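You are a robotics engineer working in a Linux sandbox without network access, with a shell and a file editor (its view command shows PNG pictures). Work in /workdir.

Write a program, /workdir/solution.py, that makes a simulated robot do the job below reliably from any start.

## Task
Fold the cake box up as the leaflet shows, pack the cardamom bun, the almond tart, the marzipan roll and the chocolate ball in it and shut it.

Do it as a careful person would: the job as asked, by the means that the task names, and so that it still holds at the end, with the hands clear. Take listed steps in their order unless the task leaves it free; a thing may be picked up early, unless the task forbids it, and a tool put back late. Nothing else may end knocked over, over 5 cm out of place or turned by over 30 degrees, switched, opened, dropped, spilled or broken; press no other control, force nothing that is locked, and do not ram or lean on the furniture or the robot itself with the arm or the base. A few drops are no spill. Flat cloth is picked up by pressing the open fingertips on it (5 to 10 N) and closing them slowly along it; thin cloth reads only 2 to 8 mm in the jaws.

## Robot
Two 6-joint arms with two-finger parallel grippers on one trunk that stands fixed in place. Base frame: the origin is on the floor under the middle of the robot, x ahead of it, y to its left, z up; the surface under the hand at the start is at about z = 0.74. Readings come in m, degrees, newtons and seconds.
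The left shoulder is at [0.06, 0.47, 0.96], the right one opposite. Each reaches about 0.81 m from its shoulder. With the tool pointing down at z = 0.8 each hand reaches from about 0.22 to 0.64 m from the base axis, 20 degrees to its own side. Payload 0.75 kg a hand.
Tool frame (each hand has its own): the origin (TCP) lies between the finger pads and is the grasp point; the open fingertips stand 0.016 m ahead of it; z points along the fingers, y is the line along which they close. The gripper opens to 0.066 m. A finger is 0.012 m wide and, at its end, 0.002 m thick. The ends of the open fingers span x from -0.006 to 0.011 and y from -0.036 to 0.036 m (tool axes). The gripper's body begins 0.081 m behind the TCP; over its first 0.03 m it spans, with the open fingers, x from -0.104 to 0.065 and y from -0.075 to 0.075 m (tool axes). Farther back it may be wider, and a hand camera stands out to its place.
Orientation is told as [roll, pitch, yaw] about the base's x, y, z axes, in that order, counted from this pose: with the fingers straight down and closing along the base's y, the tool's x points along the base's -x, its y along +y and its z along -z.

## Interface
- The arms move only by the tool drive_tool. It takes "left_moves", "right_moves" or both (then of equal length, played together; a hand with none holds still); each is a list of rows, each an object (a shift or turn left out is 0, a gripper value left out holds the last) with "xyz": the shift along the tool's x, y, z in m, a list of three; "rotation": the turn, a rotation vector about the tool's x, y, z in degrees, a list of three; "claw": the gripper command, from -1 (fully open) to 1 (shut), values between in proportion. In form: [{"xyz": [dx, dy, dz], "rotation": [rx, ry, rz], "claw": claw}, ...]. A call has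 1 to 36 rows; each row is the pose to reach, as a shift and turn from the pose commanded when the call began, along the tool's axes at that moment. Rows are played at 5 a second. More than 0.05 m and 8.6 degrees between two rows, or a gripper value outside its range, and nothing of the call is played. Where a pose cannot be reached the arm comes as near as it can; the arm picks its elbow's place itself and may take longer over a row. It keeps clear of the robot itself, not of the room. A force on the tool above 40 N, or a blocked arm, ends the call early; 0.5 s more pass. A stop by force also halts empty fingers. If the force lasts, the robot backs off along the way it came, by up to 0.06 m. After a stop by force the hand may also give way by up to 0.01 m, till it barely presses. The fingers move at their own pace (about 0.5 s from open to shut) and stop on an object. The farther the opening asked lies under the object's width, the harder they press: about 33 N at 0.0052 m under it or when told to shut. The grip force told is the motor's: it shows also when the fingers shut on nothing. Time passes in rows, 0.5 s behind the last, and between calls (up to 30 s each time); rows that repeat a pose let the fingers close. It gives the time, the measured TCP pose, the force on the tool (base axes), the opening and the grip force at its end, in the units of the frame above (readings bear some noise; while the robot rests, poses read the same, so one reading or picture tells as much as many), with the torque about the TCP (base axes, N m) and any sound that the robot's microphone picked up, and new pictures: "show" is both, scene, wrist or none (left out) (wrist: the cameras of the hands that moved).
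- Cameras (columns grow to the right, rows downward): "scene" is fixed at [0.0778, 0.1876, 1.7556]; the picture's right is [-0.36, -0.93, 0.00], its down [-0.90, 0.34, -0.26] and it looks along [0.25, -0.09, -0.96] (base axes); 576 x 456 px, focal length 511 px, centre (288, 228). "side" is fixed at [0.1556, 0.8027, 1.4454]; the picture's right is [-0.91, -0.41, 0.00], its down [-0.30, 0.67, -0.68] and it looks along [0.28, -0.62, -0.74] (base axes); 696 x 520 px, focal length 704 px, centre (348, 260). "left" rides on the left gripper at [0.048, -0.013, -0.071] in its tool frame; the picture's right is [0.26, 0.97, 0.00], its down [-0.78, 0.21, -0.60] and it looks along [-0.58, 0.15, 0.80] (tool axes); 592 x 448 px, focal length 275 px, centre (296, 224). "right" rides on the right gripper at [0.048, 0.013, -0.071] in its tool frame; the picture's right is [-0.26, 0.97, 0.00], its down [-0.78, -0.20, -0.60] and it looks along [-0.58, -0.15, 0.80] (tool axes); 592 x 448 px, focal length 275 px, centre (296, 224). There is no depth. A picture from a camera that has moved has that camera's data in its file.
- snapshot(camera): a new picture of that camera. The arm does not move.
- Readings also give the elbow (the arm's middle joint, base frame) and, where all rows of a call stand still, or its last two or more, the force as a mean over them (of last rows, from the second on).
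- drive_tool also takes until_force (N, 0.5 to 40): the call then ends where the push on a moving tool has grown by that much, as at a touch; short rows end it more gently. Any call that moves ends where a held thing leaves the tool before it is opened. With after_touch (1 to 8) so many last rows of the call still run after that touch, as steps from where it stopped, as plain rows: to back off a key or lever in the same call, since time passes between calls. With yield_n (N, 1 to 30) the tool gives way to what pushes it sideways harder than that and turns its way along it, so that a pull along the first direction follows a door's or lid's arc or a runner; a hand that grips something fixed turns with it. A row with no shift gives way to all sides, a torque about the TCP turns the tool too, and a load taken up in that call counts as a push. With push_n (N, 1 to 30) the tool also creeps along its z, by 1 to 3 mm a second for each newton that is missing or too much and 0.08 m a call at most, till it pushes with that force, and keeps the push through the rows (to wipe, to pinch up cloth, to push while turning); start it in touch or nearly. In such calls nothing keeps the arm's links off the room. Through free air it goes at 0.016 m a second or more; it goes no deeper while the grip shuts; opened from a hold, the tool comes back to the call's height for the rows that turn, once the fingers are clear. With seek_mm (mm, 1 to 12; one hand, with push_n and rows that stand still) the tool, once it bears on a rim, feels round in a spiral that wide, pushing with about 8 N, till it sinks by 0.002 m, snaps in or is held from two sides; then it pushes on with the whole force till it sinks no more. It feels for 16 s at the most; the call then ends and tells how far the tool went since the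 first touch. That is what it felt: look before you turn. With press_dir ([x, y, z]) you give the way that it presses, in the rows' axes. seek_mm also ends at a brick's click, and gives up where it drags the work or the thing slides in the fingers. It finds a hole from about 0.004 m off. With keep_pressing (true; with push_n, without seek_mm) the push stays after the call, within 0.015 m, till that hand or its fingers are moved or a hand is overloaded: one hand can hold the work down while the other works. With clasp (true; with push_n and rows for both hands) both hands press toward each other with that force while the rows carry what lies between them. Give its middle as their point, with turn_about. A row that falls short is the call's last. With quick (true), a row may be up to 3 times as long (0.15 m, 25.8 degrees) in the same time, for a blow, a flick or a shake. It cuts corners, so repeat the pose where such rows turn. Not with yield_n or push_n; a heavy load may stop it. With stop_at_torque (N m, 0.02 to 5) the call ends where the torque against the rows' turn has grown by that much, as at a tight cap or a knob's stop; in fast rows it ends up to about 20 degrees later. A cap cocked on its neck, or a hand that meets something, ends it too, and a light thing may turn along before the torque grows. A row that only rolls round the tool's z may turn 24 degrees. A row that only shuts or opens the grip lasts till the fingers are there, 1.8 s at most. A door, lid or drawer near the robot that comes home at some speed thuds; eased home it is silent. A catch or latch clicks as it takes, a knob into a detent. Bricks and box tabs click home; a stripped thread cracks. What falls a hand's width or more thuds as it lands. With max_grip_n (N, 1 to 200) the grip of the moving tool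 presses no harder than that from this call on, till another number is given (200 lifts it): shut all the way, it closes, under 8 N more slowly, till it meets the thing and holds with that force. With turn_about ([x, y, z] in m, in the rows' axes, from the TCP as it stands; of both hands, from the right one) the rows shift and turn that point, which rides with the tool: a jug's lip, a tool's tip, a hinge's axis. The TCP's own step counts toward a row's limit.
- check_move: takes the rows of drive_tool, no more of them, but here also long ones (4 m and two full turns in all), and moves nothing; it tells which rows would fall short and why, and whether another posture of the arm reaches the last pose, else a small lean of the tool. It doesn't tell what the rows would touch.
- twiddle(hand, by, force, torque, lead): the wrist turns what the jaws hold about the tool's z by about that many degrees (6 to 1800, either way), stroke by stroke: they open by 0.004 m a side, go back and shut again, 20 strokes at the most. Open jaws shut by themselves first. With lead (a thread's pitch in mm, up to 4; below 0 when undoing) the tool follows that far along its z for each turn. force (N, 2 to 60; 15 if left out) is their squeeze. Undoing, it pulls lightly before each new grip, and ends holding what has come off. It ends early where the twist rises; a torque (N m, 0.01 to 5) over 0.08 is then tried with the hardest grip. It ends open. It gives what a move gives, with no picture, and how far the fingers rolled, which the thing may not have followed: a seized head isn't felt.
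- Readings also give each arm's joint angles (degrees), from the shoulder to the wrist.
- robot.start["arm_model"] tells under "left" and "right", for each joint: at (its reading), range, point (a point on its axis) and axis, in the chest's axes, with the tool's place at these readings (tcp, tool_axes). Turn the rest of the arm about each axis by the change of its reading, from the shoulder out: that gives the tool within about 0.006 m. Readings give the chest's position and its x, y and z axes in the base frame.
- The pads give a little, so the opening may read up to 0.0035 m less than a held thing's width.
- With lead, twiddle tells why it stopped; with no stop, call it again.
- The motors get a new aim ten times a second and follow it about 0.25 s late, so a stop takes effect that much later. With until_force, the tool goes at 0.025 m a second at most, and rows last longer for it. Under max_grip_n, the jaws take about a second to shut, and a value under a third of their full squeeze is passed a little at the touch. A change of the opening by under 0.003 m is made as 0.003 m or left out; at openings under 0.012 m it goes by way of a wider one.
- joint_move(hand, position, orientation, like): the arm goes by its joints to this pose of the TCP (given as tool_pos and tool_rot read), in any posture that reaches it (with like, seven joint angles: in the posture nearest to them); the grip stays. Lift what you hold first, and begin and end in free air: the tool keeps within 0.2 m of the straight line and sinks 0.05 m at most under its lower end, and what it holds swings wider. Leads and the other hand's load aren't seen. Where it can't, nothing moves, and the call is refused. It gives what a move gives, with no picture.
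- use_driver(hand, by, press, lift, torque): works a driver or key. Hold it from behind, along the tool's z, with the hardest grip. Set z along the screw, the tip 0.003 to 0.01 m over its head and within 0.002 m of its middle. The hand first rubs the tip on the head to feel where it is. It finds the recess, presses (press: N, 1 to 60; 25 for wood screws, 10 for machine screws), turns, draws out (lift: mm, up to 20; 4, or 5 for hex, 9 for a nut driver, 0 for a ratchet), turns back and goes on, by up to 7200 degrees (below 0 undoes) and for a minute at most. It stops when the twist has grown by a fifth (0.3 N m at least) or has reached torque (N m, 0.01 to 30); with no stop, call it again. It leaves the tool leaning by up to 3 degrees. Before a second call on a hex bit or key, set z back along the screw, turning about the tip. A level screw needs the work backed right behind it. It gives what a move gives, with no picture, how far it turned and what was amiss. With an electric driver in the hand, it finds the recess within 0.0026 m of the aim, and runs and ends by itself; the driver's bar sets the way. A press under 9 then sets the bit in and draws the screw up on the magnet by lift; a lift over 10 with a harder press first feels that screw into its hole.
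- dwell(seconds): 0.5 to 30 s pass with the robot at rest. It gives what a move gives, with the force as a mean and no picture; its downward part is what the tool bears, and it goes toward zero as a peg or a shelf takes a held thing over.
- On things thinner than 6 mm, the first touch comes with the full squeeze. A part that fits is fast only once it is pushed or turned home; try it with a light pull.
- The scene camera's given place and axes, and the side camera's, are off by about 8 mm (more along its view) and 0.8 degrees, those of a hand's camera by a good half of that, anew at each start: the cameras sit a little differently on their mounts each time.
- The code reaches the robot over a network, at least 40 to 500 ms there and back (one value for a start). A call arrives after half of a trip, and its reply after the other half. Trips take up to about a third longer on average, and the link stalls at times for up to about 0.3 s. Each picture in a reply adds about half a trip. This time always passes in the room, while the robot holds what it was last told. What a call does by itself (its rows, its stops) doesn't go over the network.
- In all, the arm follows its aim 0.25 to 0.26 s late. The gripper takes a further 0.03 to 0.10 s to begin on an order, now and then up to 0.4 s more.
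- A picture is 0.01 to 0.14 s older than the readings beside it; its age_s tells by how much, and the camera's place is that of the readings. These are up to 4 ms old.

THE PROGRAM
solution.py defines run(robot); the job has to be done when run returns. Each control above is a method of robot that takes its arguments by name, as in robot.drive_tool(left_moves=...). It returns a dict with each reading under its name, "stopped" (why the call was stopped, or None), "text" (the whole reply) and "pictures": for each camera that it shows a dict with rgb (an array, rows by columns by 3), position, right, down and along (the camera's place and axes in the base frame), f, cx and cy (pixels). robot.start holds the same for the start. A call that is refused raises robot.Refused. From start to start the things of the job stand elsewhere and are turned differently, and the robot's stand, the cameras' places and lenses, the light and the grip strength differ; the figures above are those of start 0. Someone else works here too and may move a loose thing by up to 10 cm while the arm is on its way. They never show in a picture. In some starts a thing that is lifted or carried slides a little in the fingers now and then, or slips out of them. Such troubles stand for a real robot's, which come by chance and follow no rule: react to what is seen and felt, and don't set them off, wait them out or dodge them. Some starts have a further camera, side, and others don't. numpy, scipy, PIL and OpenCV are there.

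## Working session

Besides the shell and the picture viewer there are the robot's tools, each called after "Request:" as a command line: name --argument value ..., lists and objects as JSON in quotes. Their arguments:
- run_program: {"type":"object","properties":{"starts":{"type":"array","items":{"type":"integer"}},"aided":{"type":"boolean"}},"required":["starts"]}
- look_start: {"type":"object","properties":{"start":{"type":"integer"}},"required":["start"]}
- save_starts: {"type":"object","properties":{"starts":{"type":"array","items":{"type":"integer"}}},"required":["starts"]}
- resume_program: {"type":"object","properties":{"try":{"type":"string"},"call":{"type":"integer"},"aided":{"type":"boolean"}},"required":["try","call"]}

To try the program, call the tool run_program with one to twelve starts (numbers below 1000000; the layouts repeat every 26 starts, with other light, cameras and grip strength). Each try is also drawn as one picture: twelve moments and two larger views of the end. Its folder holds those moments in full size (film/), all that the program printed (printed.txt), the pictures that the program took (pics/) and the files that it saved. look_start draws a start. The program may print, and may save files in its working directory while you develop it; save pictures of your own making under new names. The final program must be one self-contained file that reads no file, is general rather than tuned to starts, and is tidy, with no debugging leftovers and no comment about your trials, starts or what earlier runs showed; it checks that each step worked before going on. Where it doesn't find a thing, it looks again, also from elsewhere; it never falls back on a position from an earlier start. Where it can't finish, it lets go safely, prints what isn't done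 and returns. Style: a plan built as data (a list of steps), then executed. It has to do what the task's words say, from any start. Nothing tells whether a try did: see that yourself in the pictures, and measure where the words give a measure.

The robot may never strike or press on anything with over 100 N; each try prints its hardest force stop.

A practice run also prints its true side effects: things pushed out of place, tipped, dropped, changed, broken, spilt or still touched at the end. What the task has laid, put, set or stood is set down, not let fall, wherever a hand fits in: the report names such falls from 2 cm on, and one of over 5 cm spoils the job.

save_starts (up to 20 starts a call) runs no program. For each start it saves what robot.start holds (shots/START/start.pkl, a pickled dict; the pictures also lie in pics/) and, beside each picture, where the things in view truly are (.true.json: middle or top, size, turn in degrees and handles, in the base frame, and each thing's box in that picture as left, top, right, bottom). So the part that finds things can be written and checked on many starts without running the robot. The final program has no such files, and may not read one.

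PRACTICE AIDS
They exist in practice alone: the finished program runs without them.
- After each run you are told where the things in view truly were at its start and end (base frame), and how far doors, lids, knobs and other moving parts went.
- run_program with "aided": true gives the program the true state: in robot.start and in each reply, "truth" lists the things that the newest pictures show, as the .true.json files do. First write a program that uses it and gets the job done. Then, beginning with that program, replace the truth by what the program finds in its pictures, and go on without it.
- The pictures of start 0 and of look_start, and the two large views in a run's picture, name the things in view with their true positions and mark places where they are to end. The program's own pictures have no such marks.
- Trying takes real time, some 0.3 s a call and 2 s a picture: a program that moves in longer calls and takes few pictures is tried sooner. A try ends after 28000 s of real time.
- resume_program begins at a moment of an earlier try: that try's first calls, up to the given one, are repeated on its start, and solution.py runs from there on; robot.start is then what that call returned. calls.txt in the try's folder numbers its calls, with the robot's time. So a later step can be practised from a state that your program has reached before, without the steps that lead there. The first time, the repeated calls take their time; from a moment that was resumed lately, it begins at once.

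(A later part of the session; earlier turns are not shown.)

```bash
cd /workdir; cat fin/a_geom.py fin/b_box.py
```

```text
"""Fold the cake box as the leaflet shows, pack the four cakes in it and shut it.

The job is the list PLAN at the end of this file. Every step acts, looks at the result with the
cameras and tries again if it fell short. World places are in metres; places on the box are in
millimetres in its own frame (origin in the middle of its floor, x to its right side, y to its
lid, z up). Angles are in degrees, except those of the arms' joints.
"""
import copy
import re
from collections import namedtuple
from contextlib import suppress
from functools import partial
from itertools import product

import cv2
import numpy as np
from scipy.optimize import least_squares
from scipy.spatial.transform import Rotation

TABLE = 0.74
UP = np.array([0.0, 0.0, 1.0])
DOWNWARD = np.diag([-1.0, 1.0, -1.0])


class Failed(Exception):
    """A step cannot be finished."""


class Moved(Failed):
    """The box is not where it was last seen."""


class Unreachable(Failed):
    """A pose is out of the arm's reach; nothing of that move was played."""


# ---------------------------------------------------------------------------------- geometry

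def unit(v):
    v = np.asarray(v, float)
    return v / (np.linalg.norm(v, axis=-1, keepdims=True) + 1e-12)


def polar(angle):
    return np.array([np.cos(np.radians(angle)), np.sin(np.radians(angle))])


def cos(angle):
    return np.cos(np.radians(angle))


def sin(angle):
    return np.sin(np.radians(angle))


def heading(v):
    return np.degrees(np.arctan2(v[1], v[0]))


def ramp(start, end, steps):
    return np.linspace(start, end, steps + 1)[1:]


def turn(vector):
    """The matrix of a rotation vector."""
    return cv2.Rodrigues(np.radians(np.array(vector, float)))[0]


def turn_of(matrix):
    """The rotation vector of a matrix."""
    return Rotation.from_matrix(matrix).as_rotvec(degrees=True)


def about(axis, radians):
    i, j = (axis + 1) % 3, (axis + 2) % 3
    matrix = np.eye(3)
    matrix[i, i] = matrix[j, j] = np.cos(radians)
    matrix[j, i] = np.sin(radians)
    matrix[i, j] = -matrix[j, i]
    return matrix


def leaning(toward, angle, spin):
    """Tool axes: the fingers lean by angle toward one heading and close along the heading spin."""
    return turn([angle * sin(toward), -angle * cos(toward), 0]) @ turn([0, 0, spin - 90]) @ DOWNWARD


# -------------------------------------------------------------------------------- kinematics

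SHOULDER = {'left': np.array([0.06, 0.47, 0.96]), 'right': np.array([0.06, -0.47, 0.96])}
JOINT_SIGN = {'left': np.array([-1, 1, 1, -1, 1, -1]), 'right': np.ones(6)}
UPPER_ARM = np.array([0.05955, 0.0, 0.3])
FOREARM, HAND = 0.3, 0.1998
FLANGE = np.array([[0.0, 0, 1], [0, 1, 0], [-1, 0, 0]])
JOINT_LOW = np.radians([-175, -104, 2, -175, -105, -175])
JOINT_HIGH = np.radians([175, 70, 178, 175, 126, 175])
DEAD_BAND = np.radians([0.17, 1.1, 0.45, 0.25, 0.4, 0.3])
STIFFNESS = np.array([43, 215, 215, 10.4, 37, 10.4])
TIP = np.array([0.0032, 0.0, 0.016])
JAWS = 66


def links(q):
    """Axes of the waist, forearm, wrist and hand, and the elbow and wrist from the shoulder."""
    waist = about(2, q[0])
    forearm = waist @ about(1, q[1] + q[2] - np.pi / 2)
    wrist = forearm @ about(0, q[3])
    elbow = waist @ about(1, q[1]) @ UPPER_ARM
    return waist, forearm, wrist, wrist @ about(1, q[4]), elbow, elbow + FOREARM * forearm[:, 0]


def forward(hand, q):
    *_, last, _, wrist_at = links(q)
    axes = last @ about(0, q[5]) @ FLANGE
    return SHOULDER[hand] + wrist_at + HAND * axes[:, 2], axes


def jacobian(q):
    waist, forearm, wrist, last, elbow_at, wrist_at = links(q)
    axes = np.array([UP, waist[:, 1], waist[:, 1], forearm[:, 0], wrist[:, 1], last[:, 0]])
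    points = np.array([np.zeros(3), np.zeros(3), elbow_at, wrist_at, wrist_at, wrist_at])
    return np.vstack([np.cross(axes, wrist_at + HAND * last[:, 0] - points).T, axes.T])


def inverse(hand, place, axes, near):
    """The joint angles nearest to near that put the TCP there, or None."""
    wrist = place - HAND * axes[:, 2] - SHOULDER[hand]
    span, upper = np.linalg.norm(wrist), np.linalg.norm(UPPER_ARM)
    if span > upper + FOREARM - 1e-4:
        return None
    crank = np.arctan2(UPPER_ARM[0], UPPER_ARM[2])
    q1 = np.arctan2(wrist[1], wrist[0])
    q2 = (np.arctan2(np.hypot(*wrist[:2]), wrist[2]) - crank
          - np.arccos((upper ** 2 + span ** 2 - FOREARM ** 2) / (2 * upper * span)))
    q3 = np.pi + crank - np.arccos((upper ** 2 + FOREARM ** 2 - span ** 2) / (2 * upper * FOREARM))
    m = (about(2, q1) @ about(1, q2 + q3 - np.pi / 2)).T @ axes @ FLANGE.T
    both = [np.array([q1, q2, q3, np.arctan2(s * m[1, 0], -s * m[2, 0]),
                      s * np.arccos(np.clip(m[0, 0], -1, 1)), np.arctan2(s * m[0, 1], s * m[0, 2])])
            for s in (1, -1)]
    return min(both, key=lambda q: np.abs(q - near)[3:] @ [1, 9, 1])


def joint_errors(calibration, q):
    """True minus read joint angles: fixed offsets, and sag under the arm's own weight."""
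    waist, forearm, wrist, last, elbow_at, wrist_at = links(q)
    hand = 0.096 * last[:, 0]
    lower = hand + 0.96 * (wrist_at - elbow_at) + 0.135 * forearm[:, 0]
    loads = ((lower + 2.24 * elbow_at, waist[:, 1]), (lower, waist[:, 1]),
             (hand, forearm[:, 0]), (hand, wrist[:, 1]))
    weight = [9.81 * (moment[0] * axis[1] - moment[1] * axis[0]) for moment, axis in loads]
    return calibration[6:12] + calibration[12:18] * np.array([0, *weight, 0])


# ---------------------------------------------------------------------------------- pictures

def white_balance(rgb):
    """Gains that take out a camera's colour cast, from a picture that shows much of the wooden table."""
    colours = cv2.GaussianBlur(rgb.astype('f4'), (0, 0), 1.5).reshape(-1, 3)
    colours = colours[(colours[:, 0] > 90) & (colours[:, 0] < 245)]
    if len(colours) < 5000:
        return np.ones(3, 'f4')
    tints = colours / colours[:, :1]
    wood = tints[tints[:, 2] < 1.15 * np.percentile(tints[:, 2], 10)]
    return np.float32(np.clip([1, 0.785, 0.54] / np.median(wood, 0), 0.75, 1.25))


class Picture:
    """A picture with its camera's pose, and the maps that the fits read."""

    def __init__(self, camera, data, gains, q=None):
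        self.camera, self.q, self.rgb = camera, q, data['rgb']
        self.focal, self.centre = data['f'], np.array([data['cx'], data['cy']]) - 0.5
        self.place = np.array(data['position'], float)
        self.axes = unit([data['right'], data['down'], data['along']]).T
        self.image = image = cv2.GaussianBlur(self.rgb * gains, (0, 0), 0.7)
        bright, blueness = image.max(2), (image[..., 2] + 2) / (image[..., 0] + 2)
        dark = (bright < 0.36 * np.percentile(bright, 97)) & (blueness > 0.68) | (bright < 40)
        square = np.ones((7, 7), 'u1')
        self.robot = cv2.dilate(cv2.morphologyEx(dark.astype('u1'), cv2.MORPH_OPEN, square), square) > 0
        self.wood = (blueness < 0.65) & ~self.robot
        self.tones = np.dstack([np.maximum(image[..., 2] - 0.35 * image[..., 0], 0), blueness])
        self.tones[self.robot] = np.nan

    def project(self, points, place=None, axes=None):
        """Pixels of world points; those behind the camera fall far outside."""
        seen = (points - (self.place if place is None else place)) @ (self.axes if axes is None else axes)
        depth = seen[..., 2:]
        return np.where(depth > 0.02, self.centre + self.focal * seen[..., :2] / np.maximum(depth, 0.02), -999.0)

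    def shows(self, pixels):
        return ((pixels > 3) & (pixels < np.array(self.rgb.shape[1::-1]) - 4)).all(-1)

    def top_view(self, image, grid, height=TABLE):
        """An image of this picture laid out on a level grid of world points."""
        return sample(image, self.project(np.dstack([grid, np.full(grid.shape[:2], height)])))


def sample(image, pixels):
    """The image at a table of pixels, NaN outside it."""
    image, pixels = np.asarray(image, 'f4'), pixels.astype('f4')
    if not pixels.size:
        return np.zeros(pixels.shape[:2] + image.shape[2:], 'f4')
    return np.concatenate([cv2.remap(image, pixels[i:i + 30000], None, cv2.INTER_LINEAR, borderValue=(np.nan,) * 4)
                           for i in range(0, len(pixels), 30000)])


def across(image, pixels, normals, steps):
    return sample(image, pixels[:, None] + normals[:, None] * steps[:, None])


def card_ends(tones, gap):
    """From 0 to 1, how plainly card gives way to wood or to a cut edge along these profiles."""
    inside, outside = tones[:, :-gap], tones[:, gap:]
    darker = (inside[..., 0] - outside[..., 0]) / (inside[..., 0] + 15) / 0.45
    browner = (inside[..., 1] - outside[..., 1]) / 0.2
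    return (0.45 * np.clip(darker, 0, 1) + 0.55 * np.clip(browner, 0, 1)) * (inside[..., 1] > 0.6)


def votes(picture, pixels, normals, offsets, slack, due):
    """Support for outline points moved along their normals by each row of offsets (pixels)."""
    reach = int(min(np.abs(offsets).max(initial=0), 70) + slack) + 1
    ends = card_ends(across(picture.tones, pixels, normals, np.arange(-reach - 2.0, reach + 3)), 4)
    if not ends.size:
        return np.zeros(offsets.shape, 'f4')
    wide = cv2.dilate(np.nan_to_num(ends), np.ones((1, 2 * int(slack) + 1), 'u1'))
    ends = np.where(np.isnan(ends), 0, cv2.blur(wide, (2 * int(slack / 2 + 0.5) + 1, 1)) - 0.25 * due[:, None])
    columns = np.clip(offsets + (reach + 0.5), 0, 2 * reach).astype('i4')
    return ends.astype('f4').ravel()[columns + np.arange(len(ends), dtype='i4') * ends.shape[1]]


def peak_middles(slopes, peaks, steps):
    """The middle of the given peak in each row of slopes, in the measure of steps."""
    near = np.clip(peaks[:, None] + np.arange(-3, 4), 0, len(steps) - 1)
    weights = np.maximum(np.take_along_axis(slopes, near, 1), 0) ** 2
    return (weights * steps[near]).sum(1) / (weights.sum(1) + 1e-9)


def find_edges(picture, pixels, normals, reach):
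    """The nearest edge of card along each normal, whether there is one, and whether the view is clear."""
    steps = np.arange(-reach - 2, reach + 2.01, 0.5)
    tones = across(picture.tones, pixels, normals, steps)
    ends = card_ends(tones, 8)
    slope = np.nan_to_num(tones[:, 3:-5, 0] - tones[:, 5:-3, 0])
    steps, rows = steps[4:-4], np.arange(len(pixels))
    best = (np.nan_to_num(ends) * np.maximum(slope, 0) * np.exp(-0.5 * (steps / reach) ** 2)).argmax(1)
    found = pixels + normals * peak_middles(slope, best, steps)[:, None]
    return found, ends[rows, best] > 0.25, ~np.isnan(ends).any(1)


def shifted(place, axes, change, pivot):
    """A camera's pose after a small shift (m) and turn (rad) about a pivot; takes many at once."""
    turns = Rotation.from_rotvec(change[..., 3:]).as_matrix()
    return pivot + turns @ (place - pivot) + change[..., :3], turns @ axes


# ----------------------------------------------------------------------------- the box's model

Panel = namedtuple('Panel', 'name parent pivot axis outline')


def box_panels():
    """The blank's panels; each hangs on its parent by a crease, and its outline runs anticlockwise."""
    def whole(half):
        return half + [(-x, y) for x, y in half[::-1]]

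    ear = [(94.9, 73.3), (143, 73.3), (143, 113.2), (132.9, 133.5), (94.9, 133.5)]
    wing = [(86.3, 136), (96.3, 138), (105, 143.5), (114, 153), (122, 165), (132.4, 185.5), (132.4, 249.1),
            (88, 266.6), (86.3, 266.6)]
    panels = [
        Panel('floor', None, (0, 0), (0, 0), whole([(91.4, -76.5), (91.4, 76.6)])),
        Panel('front wall', 'floor', (0, -76.5), (-1, 0), whole([(93.3, -129.7), (93.3, -82), (91.8, -76.5)])),
        Panel('wall top', 'front wall', (0, -129.7), (-1, 0), whole([(89, -136.4), (89.2, -129.7)])),
        Panel('inner wall', 'wall top', (0, -136.4), (-1, 0),
              whole([(32.5, -188), (35, -191), (67.3, -191), (69.8, -188), (86.2, -188), (89, -136.4)])),
        Panel('back wall', 'floor', (0, 76.6), (1, 0), whole([(91.8, 76.6), (91.8, 130)])),
        Panel('lid', 'back wall', (0, 130), (1, 0), whole([(86.3, 130), (86.3, 273)])),
        Panel('flap', 'lid', (0, 273), (1, 0), whole([(82.5, 273), (70.8, 318.3)]))]
    for side, sx in (('right', 1), ('left', -1)):
        def mirrored(outline, sy=1):
            return [(sx * x, sy * y) for x, y in outline][::sx * sy]
        panels += [
            Panel(side + ' side', 'floor', (sx * 91.4, 0), (0, -sx),
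                  mirrored([(91.4, -73.3), (144.9, -73.3), (144.9, 73.3), (91.4, 73.3)])),
            Panel(side + ' front ear', side + ' side', (0, -73.3), (-1, 0), mirrored(ear, -1)),
            Panel(side + ' back ear', side + ' side', (0, 73.3), (1, 0), mirrored(ear)),
            Panel(side + ' wing', 'lid', (sx * 86.3, 0), (0, -sx), mirrored(wing))]
    return panels


PANELS = box_panels()
INDEX = {panel.name: i for i, panel in enumerate(PANELS)}
BOUNDS = np.array([[np.min(p.outline, 0), np.max(p.outline, 0)] for p in PANELS]) / 1000
MIDDLE, HALF_THICK = 0.0014, 0.0012

# A state of the box is x, y (mm), yaw and these angles. The inner wall's is shared by the two
# creases beside the wall top.
CREASES = [panel.name for panel in PANELS if panel.name not in ('floor', 'wall top')]
SLOT = {name: 3 + i for i, name in enumerate(CREASES)}


def outline_points(spacing=7):
    """Points on both faces along all edges: panel, place, tangent, face, the panel across a crease or -1."""
    loops = [(i, panel.outline) for i, panel in enumerate(PANELS)]
    loops += [(0, [(x, -72.3), (x, -68), (x + 36.5, -68), (x + 36.5, -72.3)]) for x in (32.3, -68.8)]
    found = []
    for i, loop in loops:
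        creases = [(INDEX[p.parent] if j == i else j, p) for j, p in enumerate(PANELS)
                   if p.parent and i in (j, INDEX[p.parent])]
        for a, b in zip(np.array(loop, float), np.roll(loop, -1, 0)):
            length, tangent = np.linalg.norm(b - a), unit(b - a)
            other = next((j for j, p in creases
                          if all(abs((end - p.pivot) @ p.axis[::-1]) < 0.1 for end in (a, b))), -1)
            count = int(length / spacing + 0.3)
            for k in range(count):
                place = (a + tangent * (1.5 + (length - 3) * (k + 0.5) / count)) / 1000
                for face in (-1, 1) if other < 0 else (-1,):
                    found.append((i, [*place, MIDDLE + face * HALF_THICK], [*tangent, 0], face, other))
    return [np.array(column) for column in zip(*found)]


EDGE_PANEL, EDGE_PLACE, EDGE_TANGENT, EDGE_FACE, EDGE_ACROSS = outline_points()


def edges_on(names):
    """Which outline points lie on these panels or on any that hang on them."""
    found = set(names) | ({'wall top'} if 'inner wall' in names else set())
    for panel in PANELS:
        if panel.parent in found:
            found.add(panel.name)
    return np.isin(EDGE_PANEL, [INDEX[name] for name in found])


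def panel_poses(states):
    """Axes and origins of all panels, for a stack of states."""
    axes = np.empty((len(states), len(PANELS), 3, 3))
    origins = np.empty((len(states), len(PANELS), 3))
    axes[:, 0] = Rotation.from_rotvec(states[:, 2:3] * UP, degrees=True).as_matrix()
    origins[:, 0, :2], origins[:, 0, 2] = states[:, :2] / 1000, TABLE
    for i, panel in enumerate(PANELS[1:], 1):
        shared = panel.name in ('wall top', 'inner wall')
        angles = states[:, SLOT['inner wall']] / 2 if shared else states[:, SLOT[panel.name]]
        fold = Rotation.from_rotvec(angles[:, None] * [*panel.axis, 0], degrees=True).as_matrix()
        pivot, parent = np.array([*np.divide(panel.pivot, 1000), MIDDLE]), INDEX[panel.parent]
        axes[:, i] = axes[:, parent] @ fold
        origins[:, i] = origins[:, parent] + np.einsum('kij,kj->ki', axes[:, parent], pivot - fold @ pivot)
    return axes, origins


def panel_corners(state):
    axes, origins = panel_poses(state[None])
    return [origins[0, i] + np.divide(panel.outline, 1000) @ axes[0, i, :, :2].T for i, panel in enumerate(PANELS)]


def edge_places(poses, which=slice(None)):
    axes, origins = (part[:, EDGE_PANEL[which]] for part in poses)
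    return origins + np.einsum('knij,nj->kni', axes, EDGE_PLACE[which])


def edge_pixels(picture, places, tangents, place=None, axes=None):
    """Pixels of outline points, and their normals pointing off the card."""
    pixels = picture.project(places, place, axes)
    along = unit(picture.project(places + 0.001 * tangents, place, axes) - pixels)
    return pixels, np.stack([-along[..., 1], along[..., 0]], -1)


Outline = namedtuple('Outline', 'row point places tangents due')


def outline_in(picture, states, which=None):
    """The outline points that the picture would show, for each row of states.

    Those on a face turned to the camera are due to show as an edge; the far border of a cut edge
    shows only against more card.
    """
    which = np.arange(len(EDGE_PANEL)) if which is None else np.flatnonzero(which)
    axes, origins = poses = panel_poses(states)
    eye = np.einsum('kpji,kpj->kpi', axes, picture.place - origins) - MIDDLE * UP
    panel, other, face = EDGE_PANEL[which], EDGE_ACROSS[which], EDGE_FACE[which]
    facing = eye[:, panel, 2] * face > 0
    cut_shows = ((eye[:, panel] - EDGE_PLACE[which]) * np.cross(EDGE_TANGENT[which], UP)).sum(-1) > 0
    places = edge_places(poses, which)
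    row, column = np.nonzero(np.where(other < 0, facing | cut_shows, facing & (eye[:, other, 2] > 0))
                             & picture.shows(picture.project(places)))
    places, clear = places[row, column], np.ones(len(row), bool)
    for i, (low, high) in enumerate(BOUNDS):
        local = np.einsum('ni,nij->nj', places - origins[row, i], axes[row, i]) - MIDDLE * UP
        share = local[:, 2] / (local[:, 2] - eye[row, i, 2] + 1e-12)
        cross = (local + share[:, None] * (eye[row, i] - local))[:, :2]
        clear &= ~((share > 0) & (share < 1) & ((cross > low) & (cross < high)).all(1) & (panel[column] != i))
    row, column, point = row[clear], column[clear], which[column[clear]]
    tangents = np.einsum('nij,nj->ni', axes[row, panel[column]], EDGE_TANGENT[point]) * face[column, None]
    return Outline(row, point, places[clear], tangents, facing[row, column] & (other[column] < 0))


# --------------------------------------------------------------------------- fitting the box

def search(pictures, state, ranges, shift=0, spin=0, ignore=()):
    """The best state on a grid: angles of some creases within ranges, and shifts and turns of the box."""
    coarse = max(2.5, shift / 5)
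    steps = [np.arange(-round(span / step), round(span / step) + 1) * step
             for span, step in ((shift, coarse), (shift, coarse), (spin, coarse / 2))]
    changes = np.stack(np.meshgrid(*steps), -1).reshape(-1, 3).astype('f4')
    step = {'back wall': 1.5, 'lid': 1.5, 'front wall': 2.0}
    grid = np.meshgrid(*[np.arange(low, high + 0.1, max(step.get(name, 3), (high - low) / 45))
                         for name, (low, high) in ranges.items()])
    states = np.tile(state, (grid[0].size if ranges else 1, 1))
    for name, angles in zip(ranges, grid):
        states[:, SLOT[name]] = angles.ravel()
    moving, known = edges_on(ranges), ~edges_on(ignore)
    seen = outline_in(pictures[0], state[None]).places
    if not len(seen):
        return state
    pivot = np.average(seen, 0, np.linalg.norm(seen - pictures[0].place, axis=1) ** -3)
    score = (-0.02 * np.abs(states - state).sum(1)
             - 2 * ((changes / [shift + 1, shift + 1, spin + 1]) ** 2).sum(1)[:, None])
    for picture in pictures:
        for rows, which in ((states, moving & known), (state[None], ~moving & known)):
            o = outline_in(picture, rows, which)
            pixels, normals = edge_pixels(picture, o.places, o.tangents)
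            nudges = ([0.001, 0, 0], [0, 0.001, 0], np.cross(UP, o.places - pivot) * np.pi / 180)
            slopes = np.array([((picture.project(o.places + d) - pixels) * normals).sum(1) for d in nudges], 'f4')
            slack = 0.0006 * coarse * picture.focal / np.linalg.norm(pivot - picture.place)
            support = np.pad(votes(picture, pixels, normals, changes @ slopes, slack, o.due), ((0, 0), (1, 0)))
            by_row = np.diff(support.cumsum(1)[:, np.searchsorted(o.row, np.arange(len(rows) + 1))])
            score += by_row * (0.5 if picture.q is None else 1)
    change, row = np.unravel_index(score.argmax(), score.shape)
    best, (dx, dy, dyaw) = states[row], changes[change]
    best[:2] = (pivot * 1000 + turn([0, 0, dyaw]) @ ([*best[:2], 0] - pivot * 1000))[:2] + [dx, dy]
    best[2] += dyaw
    return best


Fit = namedtuple('Fit', 'state doubt match edges')


def refine(pictures, state, spread):
    """Least squares on the edges. The first picture sets the frame; the others may sit a little off."""
    prior, count = state.copy(), len(state)
    slack = [np.repeat([0.0004, 0.002] if i == 0 else [0.0012, 0.003], 3) for i in range(len(pictures))]
    scale = np.concatenate([spread, *slack])
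    x = np.zeros(len(scale))
    for reach in (5, 4, 3, 2, 2):
        normal, gradient = np.eye(len(x)), x.copy()
        state = prior + (x * scale)[:count]
        poses = panel_poses(state + np.vstack([np.zeros(count), np.eye(count) * 0.01]))
        expected, matched = [], []
        for i, picture in enumerate(pictures):
            own = slice(count + 6 * i, count + 6 * i + 6)
            changes = (x * scale)[own] + np.vstack([np.zeros(6), np.eye(6) * 1e-5])
            pivot = picture.place if picture.q is not None else np.array([*prior[:2] / 1000, TABLE])
            eyes, axes = shifted(picture.place, picture.axes, changes, pivot)
            o = outline_in(picture, state[None])
            places = edge_places(poses, o.point)
            pixels, normals = edge_pixels(picture, o.places, o.tangents, eyes[0], axes[0])
            found, ok, clear = find_edges(picture, pixels, normals, reach if picture.q is not None else 2)
            slopes = np.zeros((len(x), len(pixels)))
            slopes[:count] = ((picture.project(places[1:], eyes[0], axes[0]) - pixels) * normals).sum(-1) / 0.01
            slopes[own] = ((picture.project(o.places, eyes[1:, None], axes[1:]) - pixels) * normals).sum(-1) / 1e-5
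            slopes *= scale[:, None]
            error = ((pixels - found) * normals).sum(1)
            weight = ok * clear * np.where(o.due, 1, 0.3) / (1 + (error / (0.35 * reach)) ** 2)
            normal += (slopes * weight) @ slopes.T
            gradient += slopes @ (weight * error)
            expected.append(np.sum(o.due & clear))
            matched.append(o.point[o.due & clear & ok & (np.abs(error) < 1.5)])
        x -= np.linalg.solve(normal, gradient)
    doubt = (np.sqrt(np.diag(np.linalg.inv(normal))) * scale)[:count]
    edges = np.bincount(EDGE_PANEL[np.concatenate(matched)], minlength=len(PANELS))
    return Fit(prior + (x * scale)[:count], doubt, len(matched[0]) / max(expected[0], 25), edges)


def fit_box(pictures, state, free=(), shift=10, spin=5):
    """Fit the box to pictures. free: groups of creases that may have moved, each as {name: range}."""
    before, names = state, [name for group in free for name in group]
    if free and len(free[0]) == 1:
        state = search(pictures, state, free[0], shift, spin, [name for name in names if name not in free[0]])
    else:
        state = search(pictures, state, {}, shift, spin, names)
    for group in free:
        state = search(pictures, state, group)
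    spread = np.r_[4, 4, 2, np.where(np.abs(state[3:]) > 2, 1.0, 0.15)]
    spread[[SLOT[name] for name in names]] = 6
    fit = refine(pictures, state, spread)
    unseen = (spread > 5) & (fit.doubt > 3.5)
    fit.state[unseen] = before[unseen]
    return fit


def bare_share(picture, state):
    """How much of the place where the box should be shows the table instead."""
    mask = np.zeros(picture.wood.shape, 'u1')
    for corners in panel_corners(state):
        cv2.fillPoly(mask, [np.round(picture.project(corners)).astype('i4')], 1)
    mask = cv2.erode(mask, np.ones((5, 5), 'u1')) > 0
    return picture.wood[mask].sum() / max(1, (~picture.robot)[mask].sum())


def locate_camera(picture, state, pivot, spread):
    """The pose from which a picture shows the flat blank, weights for errors in it, and the share of edges found."""
    spread, random = np.repeat(spread, 3), np.random.default_rng(0)
    start, change = (picture.place, picture.axes), np.zeros(6)
    picture = copy.copy(picture)
    for width, slack in ((1, 5), (0.5, 4), (0.25, 2.5), (0.1, 1.5), (0, 4), (0, 3), (0, 2)):
        eyes, axes = shifted(*start, change + np.vstack([np.zeros(6), np.diag(spread) / 100]), pivot)
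        picture.place, picture.axes = eyes[0], axes[0]
        o = outline_in(picture, state[None], EDGE_FACE > 0)
        pixels, normals = edge_pixels(picture, o.places, o.tangents)
        slopes = ((picture.project(o.places, eyes[1:, None], axes[1:]) - pixels) * normals).sum(-1) * 100
        if width:
            tries = np.vstack([np.zeros(6), random.normal(size=(4000, 6)) * width])
            score = votes(picture, pixels, normals, (tries @ slopes).astype('f4'), slack, o.due).sum(1)
            change += spread * tries[np.argmax(score - ((tries + change / spread) ** 2).sum(1))]
        else:
            found, ok, clear = find_edges(picture, pixels, normals, slack)
            error = ((pixels - found) * normals).sum(1)
            weighed = slopes * ok * clear / (1 + (error / (0.35 * slack)) ** 2)
            change -= spread * np.linalg.solve(np.eye(6) + weighed @ slopes.T, change / spread + weighed @ error)
    doubt = np.linalg.inv(1e-3 * np.eye(6) + 0.3 * weighed @ slopes.T) * np.outer(spread, spread)
    weights = np.linalg.inv(np.linalg.cholesky(doubt + np.diag(np.repeat([0.0005, 0.003], 3) ** 2)))
    match = np.sum(ok & clear & (np.abs(error) < 1.2)) / max(clear.sum(), 40)
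    return *shifted(*start, change, pivot), weights, match
```

```bash
cd /workdir; cat fin/c_arm.py fin/d_find.py
```

```text
# ------------------------------------------------------------------------------ moving the arms

# Where the fingertips are to be. place is that of the point lying offset mm along the tool's y
# from the middle between them; claw is the opening to ask for (mm); force is to act on the world.
Aim = namedtuple('Aim', 'place axes claw force offset', defaults=(None, np.zeros(3), 0))
Drive = namedtuple('Drive', 'aim q lag command')


def raised(aim, height):
    return aim._replace(place=aim.place + height * UP, force=np.zeros(3))


def between(start, end, share):
    """A pose on the straight way between two."""
    return (start[0] + (end[0] - start[0]) * share, start[1] @ turn(turn_of(start[1].T @ end[1]) * share))


def steps_between(start, end, shift, swing):
    far, wide = np.linalg.norm(end[0] - start[0]), np.linalg.norm(turn_of(start[1].T @ end[1]))
    return max(1, int(np.ceil(max(far / shift, wide / swing) - 1e-6)))


class Arm:
    """One arm. Its joints are soft and stick, so each command leads the aim by what they will lack."""

    def __init__(self, hand, reply):
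        self.hand, self.calibration, self.sliding, self.q = hand, np.zeros(18), np.zeros(6), None
        self.read(reply)
        self.restart()

    def read(self, reply):
        def reading(name):
            return np.array(reply[f'{self.hand}_{name}'], float)

        rough = np.radians(reading('joint angles')[[0, 1, 3, 4, 5, 6]]) * JOINT_SIGN[self.hand]
        axes = Rotation.from_euler('xyz', reading('tool_rot'), degrees=True).as_matrix() @ DOWNWARD
        q = inverse(self.hand, reading('tool_pos'), axes, rough)
        if q is None or np.abs(q - rough).max() > 0.004:
            q = rough
        if self.q is not None:
            self.sliding = np.clip(self.sliding + (q - self.q) / np.radians(0.12), -1, 1)
        self.q, self.force, self.torque = q, reading('ft_force'), reading('ft_torque')
        self.width, self.squeeze = 1000 * float(reading('width')), float(reading('finger_force'))

    def restart(self):
        """Aim at where the arm is, as the robot itself does after a stop."""
        self.bias = np.zeros(6)
        self.drive = Drive(Aim(*self.tips()), self.q, np.zeros(6), forward(self.hand, self.q))

    def calibrate(self, calibration):
        self.calibration = calibration
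        self.drive = self.drive._replace(aim=Aim(*self.tips(self.drive.q)))

    @property
    def aim(self):
        return self.drive.aim._replace(claw=None)

    def tips(self, q=None):
        """The true place of the middle between the fingertips, and the tool's axes."""
        q = self.q if q is None else q
        place, axes = forward(self.hand, q + joint_errors(self.calibration, q))
        return place + axes @ TIP, axes

    def finger(self, sign):
        place, axes = self.tips()
        return place + axes[:, 1] * sign * self.width / 2000

    def borne(self):
        """The force with which the hand bears down, less the joints' friction."""
        lever = jacobian(self.q)[:3, 1]
        return (lever @ self.force + 2 * self.sliding[1] + 0.9 * self.sliding[2]) / lever[2]

    def joints(self, aim, near=None):
        place = aim.place - aim.axes @ (TIP + [0, aim.offset / 1000, 0])
        q = inverse(self.hand, place, aim.axes, self.drive.q if near is None else near)
        if q is not None:
            q = q - joint_errors(self.calibration, q)
        if q is None or (q < JOINT_LOW).any() or (q > JOINT_HIGH).any():
            raise Unreachable(f'the {self.hand} hand does not reach {np.round(aim.place, 2)}')
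        return q

    def reaches(self, *aims):
        try:
            return all(abs(self.joints(aim)[4]) > 0.2 for aim in aims)
        except Unreachable:
            return False

    def plan(self, aims, speed, swing):
        """One Drive for each row on the way through these aims."""
        drives = [self.drive]
        for aim in aims:
            last = drives[-1].aim
            start = (last.place + last.axes[:, 1] * (aim.offset - last.offset) / 1000, last.axes)
            for share in ramp(0, 1, steps_between(start, aim, speed / 1000, swing)):
                force = last.force + (np.array(aim.force, float) - last.force) * share
                drives.append(self.follow(drives[-1], Aim(*between(start, aim, share), aim.claw, force, aim.offset)))
        return drives[1:]

    def follow(self, last, aim):
        q = self.joints(aim, last.q)
        lag = np.clip(last.lag + 4 * (q - last.q), -DEAD_BAND, DEAD_BAND)
        lever = aim.axes @ (TIP + [0, aim.offset / 1000, 0])
        give = jacobian(q).T @ np.r_[aim.force, np.cross(lever, aim.force)] / STIFFNESS
        loaded = np.array([1, np.clip(1 + aim.force[2] / 28, 0.55, 1), 1, 1, 1, 1])
        command = np.clip(q + lag * loaded - self.bias + give, JOINT_LOW, JOINT_HIGH)
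        return Drive(aim, q, lag, forward(self.hand, command))


class Rig:
    """Both arms and the cameras."""

    def __init__(self, robot):
        self.robot, self.reply, self.clicks, self.scene_pose = robot, robot.start, 0, None
        self.arms = {hand: Arm(hand, robot.start) for hand in SHOULDER}
        self.gains = {camera: white_balance(data['rgb']) for camera, data in robot.start['pictures'].items()}

    def take(self, reply):
        self.reply = reply
        self.clicks += sum(line.count('click') for line in reply['text'].split('\n') if line.startswith('heard'))
        for arm in self.arms.values():
            arm.read(reply)

    def dwell(self, seconds):
        self.take(self.robot.dwell(seconds=seconds))

    def picture(self, camera):
        data = self.robot.snapshot(camera=camera)['pictures'][camera]
        picture = Picture(camera, data, self.gains[camera], self.arms[camera].q if camera in self.arms else None)
        if camera in self.arms:
            picture.place, picture.axes = camera_pose(camera, self.arms[camera].calibration, picture.q)
        elif self.scene_pose:
            picture.place, picture.axes = self.scene_pose
        return picture

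    def move(self, ways, speed=25, swing=5, hold=0, free=False, grip=None):
        """Take hands through lists of aims, at so many mm and degrees a row; False if a force stopped them.

        hold repeats the last row, grip limits the squeeze from now on, and in free air the arms
        learn from where they come to rest.
        """
        plans = {hand: self.arms[hand].plan(aims, speed, swing) for hand, aims in ways.items()}
        count = max(len(plan) for plan in plans.values()) + hold
        rows = [{hand: plan[min(i, len(plan) - 1)] for hand, plan in plans.items()} for i in range(count)]
        before = {hand: self.arms[hand].drive.q for hand in ways}
        for _ in range(count + 3):
            rows = rows[self.play(rows, {} if grip is None else {'max_grip_n': grip}):]
            if 'held' not in (self.reply['stopped'] or 'held'):
                for hand in ways:
                    self.arms[hand].restart()
                return False
            if not rows:
                break
        for hand in ways if free else ():
            arm = self.arms[hand]
            arm.bias += 0.4 * (np.abs(arm.drive.q - before[hand]) > DEAD_BAND) * (arm.q - arm.drive.q)
        return True

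    def play(self, rows, options):
        """Play as many of the rows as fit into one call, and tell how many are done."""
        start = {hand: self.arms[hand].drive.command for hand in rows[0]}
        last, moves, source = start, {f'{hand}_moves': [] for hand in start}, []
        for i, row in enumerate(rows):
            parts = max(steps_between(last[hand], drive.command, 0.049, 8.4) for hand, drive in row.items())
            if i and (len(source) + parts > 36 or any(steps_between(start[hand], drive.command, 9, 150) > 1
                                                      for hand, drive in row.items())):
                break
            for hand, drive in row.items():
                origin, axes = start[hand]
                claw = {} if drive.aim.claw is None else {'claw': float(np.clip(1 - 2 * drive.aim.claw / JAWS, -1, 1))}
                for share in ramp(0, 1, parts):
                    place, turned = between(last[hand], drive.command, share)
                    moves[f'{hand}_moves'].append({'xyz': (axes.T @ (place - origin)).tolist(),
                                                   'rotation': turn_of(axes.T @ turned).tolist(), **claw})
            last, source = {hand: drive.command for hand, drive in row.items()}, source + [i] * parts
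        if 'short' in self.robot.check_move(**moves)['text']:
            raise Unreachable(f'the {" or ".join(start)} hand would fall short')
        self.take(self.robot.drive_tool(**moves, **options))
        stop = re.search(r'row (\d+)', self.reply['stopped'] or '')
        done = source[min(int(stop[1]), len(source)) - 1] if stop else source[-1]
        for hand, drive in rows[done].items():
            arm = self.arms[hand]
            arm.drive = drive._replace(command=forward(hand, arm.q)) if self.reply['stopped'] else drive
        return done if self.reply['stopped'] else done + 1

    def arc(self, hand, start, end):
        """Aims on the way from one aim to another on which the joints turn evenly."""
        arm = self.arms[hand]
        first = arm.joints(start)
        last = arm.joints(end, first)
        count = int(np.abs(last - first).max() / 0.08) + 1
        return [Aim(*arm.tips(first + (last - first) * share), end.claw) for share in ramp(0, 1, count)]


class Bearing:
    """One hand bears on the work with a steady force while it goes through rows; pose makes a row an Aim."""

    def __init__(self, rig, hand, force, pose):
        self.rig, self.arm, self.force, self.pose = rig, rig.arms[hand], force, pose
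        self.asked, self.pull = 0.7 * force, np.zeros(3)

    def aims(self, rows):
        return [self.pose(row)._replace(force=self.pull - self.asked * UP) for row in rows]

    def trim(self, moved, gain=0.45):
        """Ask for more or less force after a move; tells how much was lacking."""
        if not moved:
            self.asked *= 0.75
            return self.force
        lack = min(self.force - self.arm.borne(), 1.5 * (32 - np.linalg.norm(self.arm.force)))
        self.asked = np.clip(self.asked + np.clip(lack * gain, -6, 6), 3, 50)
        return lack

    def go(self, rows, chunk=3, hold=0, gain=0.45, speed=40, grip=None):
        """Play rows a few at a time and trim the force in between."""
        for i in range(0, len(rows), chunk):
            way, last = {self.arm.hand: self.aims(rows[i:i + chunk])}, i + chunk >= len(rows)
            lack = self.trim(self.rig.move(way, speed, 8.01, hold * last, grip=grip), gain)
        return lack

    def build(self, row):
        for gain in (0.9, 0.8, 0.6, 0.5, 0.5):
            if abs(self.go([row], hold=1, gain=gain)) < 3:
                break


# ---------------------------------------------------------------------------------- calibration

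# A calibration is the hand camera's shift and turn on its mount, the joints' offsets and their sag.
CALIBRATION_SPREAD = np.r_[[0.0005] * 3, [0.003] * 3, 0.02, 0.02, 0.02, 0.03, 0.04, 0.06,
                           1e-6, 0.001, 0.001, 0.006, 0.006, 1e-6]


def mount(hand, calibration):
    """The hand camera's place and axes in the tool's frame."""
    s = 1 if hand == 'left' else -1
    axes = unit([[0.256 * s, 0.9667, 0], [-0.7755, 0.2054 * s, -0.597], [-0.5771, 0.1528 * s, 0.8023]]).T
    return [0.04815, -0.01266 * s, -0.07075] + calibration[:3], turn(np.degrees(calibration[3:6])) @ axes


def camera_pose(hand, calibration, q):
    place, axes = forward(hand, q + joint_errors(calibration, q))
    offset, view = mount(hand, calibration)
    return place + axes @ offset, axes @ view


def fit_mount(hand, pictures):
    """How the hand camera sits on its mount, from the outline of the open fingers in its pictures."""
    edges = (((8.14, 35.12, 16), (7.35, 14.7, -35), np.linspace(0.12, 1, 14)),
             ((8.14, 33, 16), (-9.8, 0, 0), np.linspace(0.2, 0.8, 5)),
             ((-1.66, 33, 16), (-12.25, 3.5, -35), np.linspace(0.12, 1, 14)))
    points, tangents, insides = np.array([
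        np.multiply([start + np.multiply(along, share), along, (2, 36, 2)], [1, side, 1]) / 1000
        for side in (1, -1) for start, along, shares in edges for share in shares]).transpose(1, 0, 2)
    greys = [cv2.GaussianBlur(picture.rgb.astype('f4').mean(2), (0, 0), 0.6) for picture in pictures]
    x, spread, camera = np.zeros(6), np.array([0.004, 0.003, 0.006, 0.007, 0.007, 0.007]), pictures[0]
    for reach in (24, 10, 4, 2):
        pixels, normals = edge_pixels(camera, points, tangents, *mount(hand, x))
        normals *= np.sign(((pixels - camera.project(insides, *mount(hand, x))) * normals).sum(1))[:, None]
        steps = np.arange(-reach - 1, reach + 1.01, 0.5)
        tones = np.nan_to_num(np.concatenate([across(grey, pixels, normals, steps) for grey in greys]))
        slope = tones[:, 2:] - tones[:, :-2]
        best = (slope * (tones[:, :-2] < 130)).argmax(1)
        offsets = peak_middles(slope, best, steps[1:-1]).reshape(len(greys), -1)
        found = (slope[np.arange(len(slope)), best] > 15).reshape(len(greys), -1)

        def misfit(y):
            moved = ((camera.project(points, *mount(hand, y)) - pixels) * normals).sum(1)
            return np.r_[0.5 * y / spread, (moved - offsets)[found]]
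        x = least_squares(misfit, x, loss='soft_l1', f_scale=0.5, x_scale=spread).x
    return x


def fit_arms(pictures, state):
    """Calibrations of both arms and the flat blank's state from hand pictures of it; also how many fit."""
    parts = {'left': slice(0, 18), 'right': slice(18, 36)}
    prior = np.r_[np.zeros(36), state[:3]]
    for hand, part in parts.items():
        prior[part][:6] = fit_mount(hand, [picture for picture in pictures if picture.camera == hand])
    x, spread = prior.copy(), np.r_[CALIBRATION_SPREAD, CALIBRATION_SPREAD, 12, 12, 1.5]

    def misfit(y):
        back = turn([0, 0, state[2] - y[38]])
        rows = [(y - prior) / spread]
        for picture, pivot, (place, axes, weights) in sights:
            eye, view = camera_pose(picture.camera, y[parts[picture.camera]], picture.q)
            eye, off = [*state[:2] / 1000, 0] + back @ (eye - [*y[36:38] / 1000, 0]), back @ view @ axes.T
            rows.append(weights @ np.r_[eye - pivot - off @ (place - pivot), np.radians(turn_of(off))])
        return np.concatenate(rows)

    for doubt in ((0.012, 0.045), (0.005, 0.02), (0.002, 0.008)):
        state, sights = np.r_[x[36:], state[3:]], []
        for picture in pictures:
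            picture.place, picture.axes = camera_pose(picture.camera, x[parts[picture.camera]], picture.q)
            pivot = picture.place + 0.1 * picture.axes[:, 2]
            *sight, match = locate_camera(picture, state, pivot, doubt)
            sights += [(picture, pivot, sight)] * int(match > 0.6)
        x = least_squares(misfit, x, loss='cauchy', f_scale=2, x_scale=spread, max_nfev=15).x
    for picture in pictures:
        picture.place, picture.axes = camera_pose(picture.camera, x[parts[picture.camera]], picture.q)
    errors = np.abs(misfit(x)[len(x):]).reshape(-1, 6).max(1, initial=0)
    good = [picture.camera for (picture, _, _), error in zip(sights, errors) if error < 4]
    return {hand: x[part] for hand, part in parts.items()}, np.r_[x[36:], state[3:]], min(map(good.count, parts))


# ------------------------------------------------------------------------ finding things on the table

CELL = 0.004
GRID = np.stack(np.meshgrid(np.arange(0.0, 0.8, CELL), np.arange(-0.52, 0.8, CELL), indexing='ij'), -1)


def cells(points):
    """Columns and rows of world points in GRID."""
    return (points[..., 1::-1] - GRID[0, 0, ::-1]) / CELL


def silhouette(state, eye):
    """The cells of the table that the box hides from an eye."""
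    mask = np.zeros(GRID.shape[:2], 'u1')
    for corners in panel_corners(state):
        corners = eye + (corners - eye) * (eye[2] - TABLE) / (eye[2] - corners[:, 2:])
        cv2.fillPoly(mask, [np.round(cells(corners) * 16).astype('i4')], 1, shift=4)
    return mask


def find_box(picture, state):
    """Look for the box, folded as in state, all over the table in a picture from above; None if it isn't there."""
    bright = picture.rgb.max(2) > 0.5 * np.percentile(picture.rgb.max(2), 97)
    card = np.pad(np.nan_to_num(picture.top_view(np.where(picture.wood, -1, bright & ~picture.robot), GRID)), 50)
    square, trials = np.ones((11, 11), 'u1'), []
    for yaw in np.arange(-60, 61, 2):
        trial = np.r_[380, 140, yaw, state[3:]]
        mask = silhouette(trial, picture.place)
        rims = 2.0 * mask - cv2.dilate(mask, square) - cv2.erode(mask, square)
        scores = cv2.matchTemplate(card, np.float32(rims + 0.1 * mask)[10:-10, 70:-50], cv2.TM_CCORR)[:105]
        trial[:2] += 1000 * CELL * (np.array(np.unravel_index(scores.argmax(), scores.shape)) - [60, 120])
        trials.append((scores.max(), trial))
    peaks = [trial for i, trial in enumerate(trials) if trial[0] >= max(t[0] for t in trials[max(i - 3, 0):i + 4])]
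    found = [(locate_camera(picture, trial, np.r_[trial[:2] / 1000, TABLE], (0.006, 0.01))[-1], trial)
             for _, trial in sorted(peaks, key=lambda peak: -peak[0])[:4]]
    match, trial = max(found, key=lambda pair: pair[0])
    return trial if match > 0.35 else None


def free_room(pictures, state):
    """For each cell of the table, how far (mm) it is from things other than the box; below 0 inside them."""
    wood, seen = np.zeros(GRID.shape[:2]), np.zeros(GRID.shape[:2])
    for picture in pictures:
        view = picture.top_view(np.where(picture.robot, np.nan, picture.wood), GRID)
        near = np.linalg.norm(GRID - picture.place[:2], axis=2) < 3 * (picture.place[2] - TABLE)
        wood, seen = wood + near * (view > 0.5), seen + near * np.isfinite(view)
    blank = cv2.dilate(silhouette(state, np.array([0.4, 0.2, 9])), np.ones((5, 5), 'u1'))
    taken = np.uint8((wood < 0.3 * seen) & (blank == 0) & (GRID[..., 0] > 0.24))
    taken = cv2.morphologyEx(taken, cv2.MORPH_OPEN, np.ones((4, 4), 'u1'))
    taken = cv2.morphologyEx(taken, cv2.MORPH_CLOSE, np.ones((13, 13), 'u1'))
    outside, inside = (cv2.distanceTransform(mask, cv2.DIST_L2, 5) for mask in (1 - taken, taken))
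    return 1000 * CELL * np.minimum(outside - inside, 100)


# Colours as green over red and blue over red, with how far each may stray.
TINTS = {'orange': ((0.655, 0.43), (0.07, 0.16)), 'cocoa': ((0.775, 0.635), (0.04, 0.04)),
         'green': ((1.25, 0.67), (0.13, 0.12)), 'chocolate': ((0.85, 0.77), (0.06, 0.08)),
         'golden': ((0.80, 0.54), (0.11, 0.2)), 'white': ((1.0, 0.97), (0.09, 0.15))}

# A cake is drawn in layers, each a colour and level rings (half length, half width, height) round
# which it is stretched. girth is the height of its widest part; slot is its place in the box with
# the heading along which the jaws close there.
Cake = namedtuple('Cake', 'layers corners girth slot')
CAKES = {
    'cardamom bun': Cake([('orange', [(24, 24, 1), (27, 27, 7), (27, 27, 12), (24, 24, 19), (15, 15, 25)])],
                         1, 11, (22, 32, 151)),
    'almond tart': Cake([('golden', [(24, 16, 0), (31.5, 22.5, 21)]), ('white', [(27.5, 18.5, 23)])],
                        1, 16, (-22, -15, 174)),
    'marzipan roll': Cake([('chocolate', [(34, 6, 1), (34, 13, 11), (34, 7, 22)]),
                           ('green', [(18, 6, 1), (18, 13, 11), (18, 7, 22)])], 0.2, 11, (50, -14, 155)),
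    'chocolate ball': Cake([('cocoa', [(10, 10, 2), (16, 16, 8), (17.5, 17.5, 14), (15, 15, 22), (8, 8, 28)])],
                           1, 14, (-46, 38, 205))}
Sighting = namedtuple('Sighting', 'match place yaw')


def half_sizes(cake):
    return np.max(cake.layers[0][1], 0)[:2]


def draw_cake(cake, yaw, eye, cell, size):
    """A top view of a cake's layers (1, 2) and of a band round them (-1), from an eye so many mm from its foot."""
    circle = polar(np.arange(0, 360, 15)).T
    circle, labels = np.sign(circle) * np.abs(circle) ** cake.corners, np.zeros((size, size), 'u1')
    for i, (_, rings) in enumerate(cake.layers, 1):
        points = np.vstack([np.c_[circle * ring[:2], np.full(len(circle), ring[2])] for ring in rings])
        points = points @ turn([0, 0, yaw]).T
        points = eye + (points - eye) * (eye[2] - cake.girth) / (eye[2] - points[:, 2:])
        corners = np.round((points[:, 1::-1] / cell + size // 2) * 16).astype('i4')
        cv2.fillConvexPoly(labels, cv2.convexHull(corners), i, shift=4)
    wider = cv2.dilate(labels, cv2.getStructuringElement(cv2.MORPH_ELLIPSE, (2 * round(6 / cell) + 1,) * 2))
    return np.where(labels > 0, labels, -1 * (wider > 0))


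def likeness(view, colour):
    tint, leeway = TINTS[colour]
    off = np.linalg.norm(((view[..., 1:] + 2) / (view[..., :1] + 2) - tint) / leeway, axis=2)
    return np.nan_to_num(np.clip(2 - off, 0, 1)).astype('f4')


def find_cake(picture, cake, near, reach):
    """The best sighting of a cake whose foot is within reach (mm) of near."""
    def share(image, mask):
        return np.maximum(cv2.matchTemplate(image, np.float32(mask / max(mask.sum(), 1)), cv2.TM_CCORR), 0)

    for cell, reach in ((2.0, reach), (1.0, 6)):
        margin, count = round(60 / cell), round(reach / cell)
        steps = np.arange(-margin - count, margin + count + 1) * cell / 1000
        grid = near[:2] + np.stack(np.meshgrid(steps, steps, indexing='ij'), -1)
        view = picture.top_view(picture.image, grid, near[2] + cake.girth / 1000)
        layers = [likeness(view, colour) for colour, _ in cake.layers]
        ground = np.maximum(layers[0], 0.5 * likeness(view, 'golden'))
        offsets, sightings = np.moveaxis(np.indices((2 * margin + 1,) * 2) - margin, 0, -1), []
        for yaw in np.arange(0, 180, 5 * cell) if np.ptp(half_sizes(cake)) else [0]:
            labels = draw_cake(cake, yaw, 1000 * (picture.place - near), cell, 2 * margin + 1)
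            quarter = 2 * (offsets @ polar(yaw) > 0) + (offsets @ polar(yaw + 90) > 0)
            scores = np.prod([share(layers[0], (labels == 1) & (quarter == i)) for i in range(4)], 0) ** 0.25
            scores *= 1 - 0.7 * share(ground, labels < 0)
            if len(layers) > 1:
                scores *= share(layers[1], labels == 2) ** 0.7
            shift = (np.array(np.unravel_index(scores.argmax(), scores.shape)) - count) * cell / 1000
            sightings.append(Sighting(float(scores.max()), near + [*shift, 0], yaw))
        best = max(sightings, key=lambda sighting: sighting.match)
        near = best.place
    return best
```

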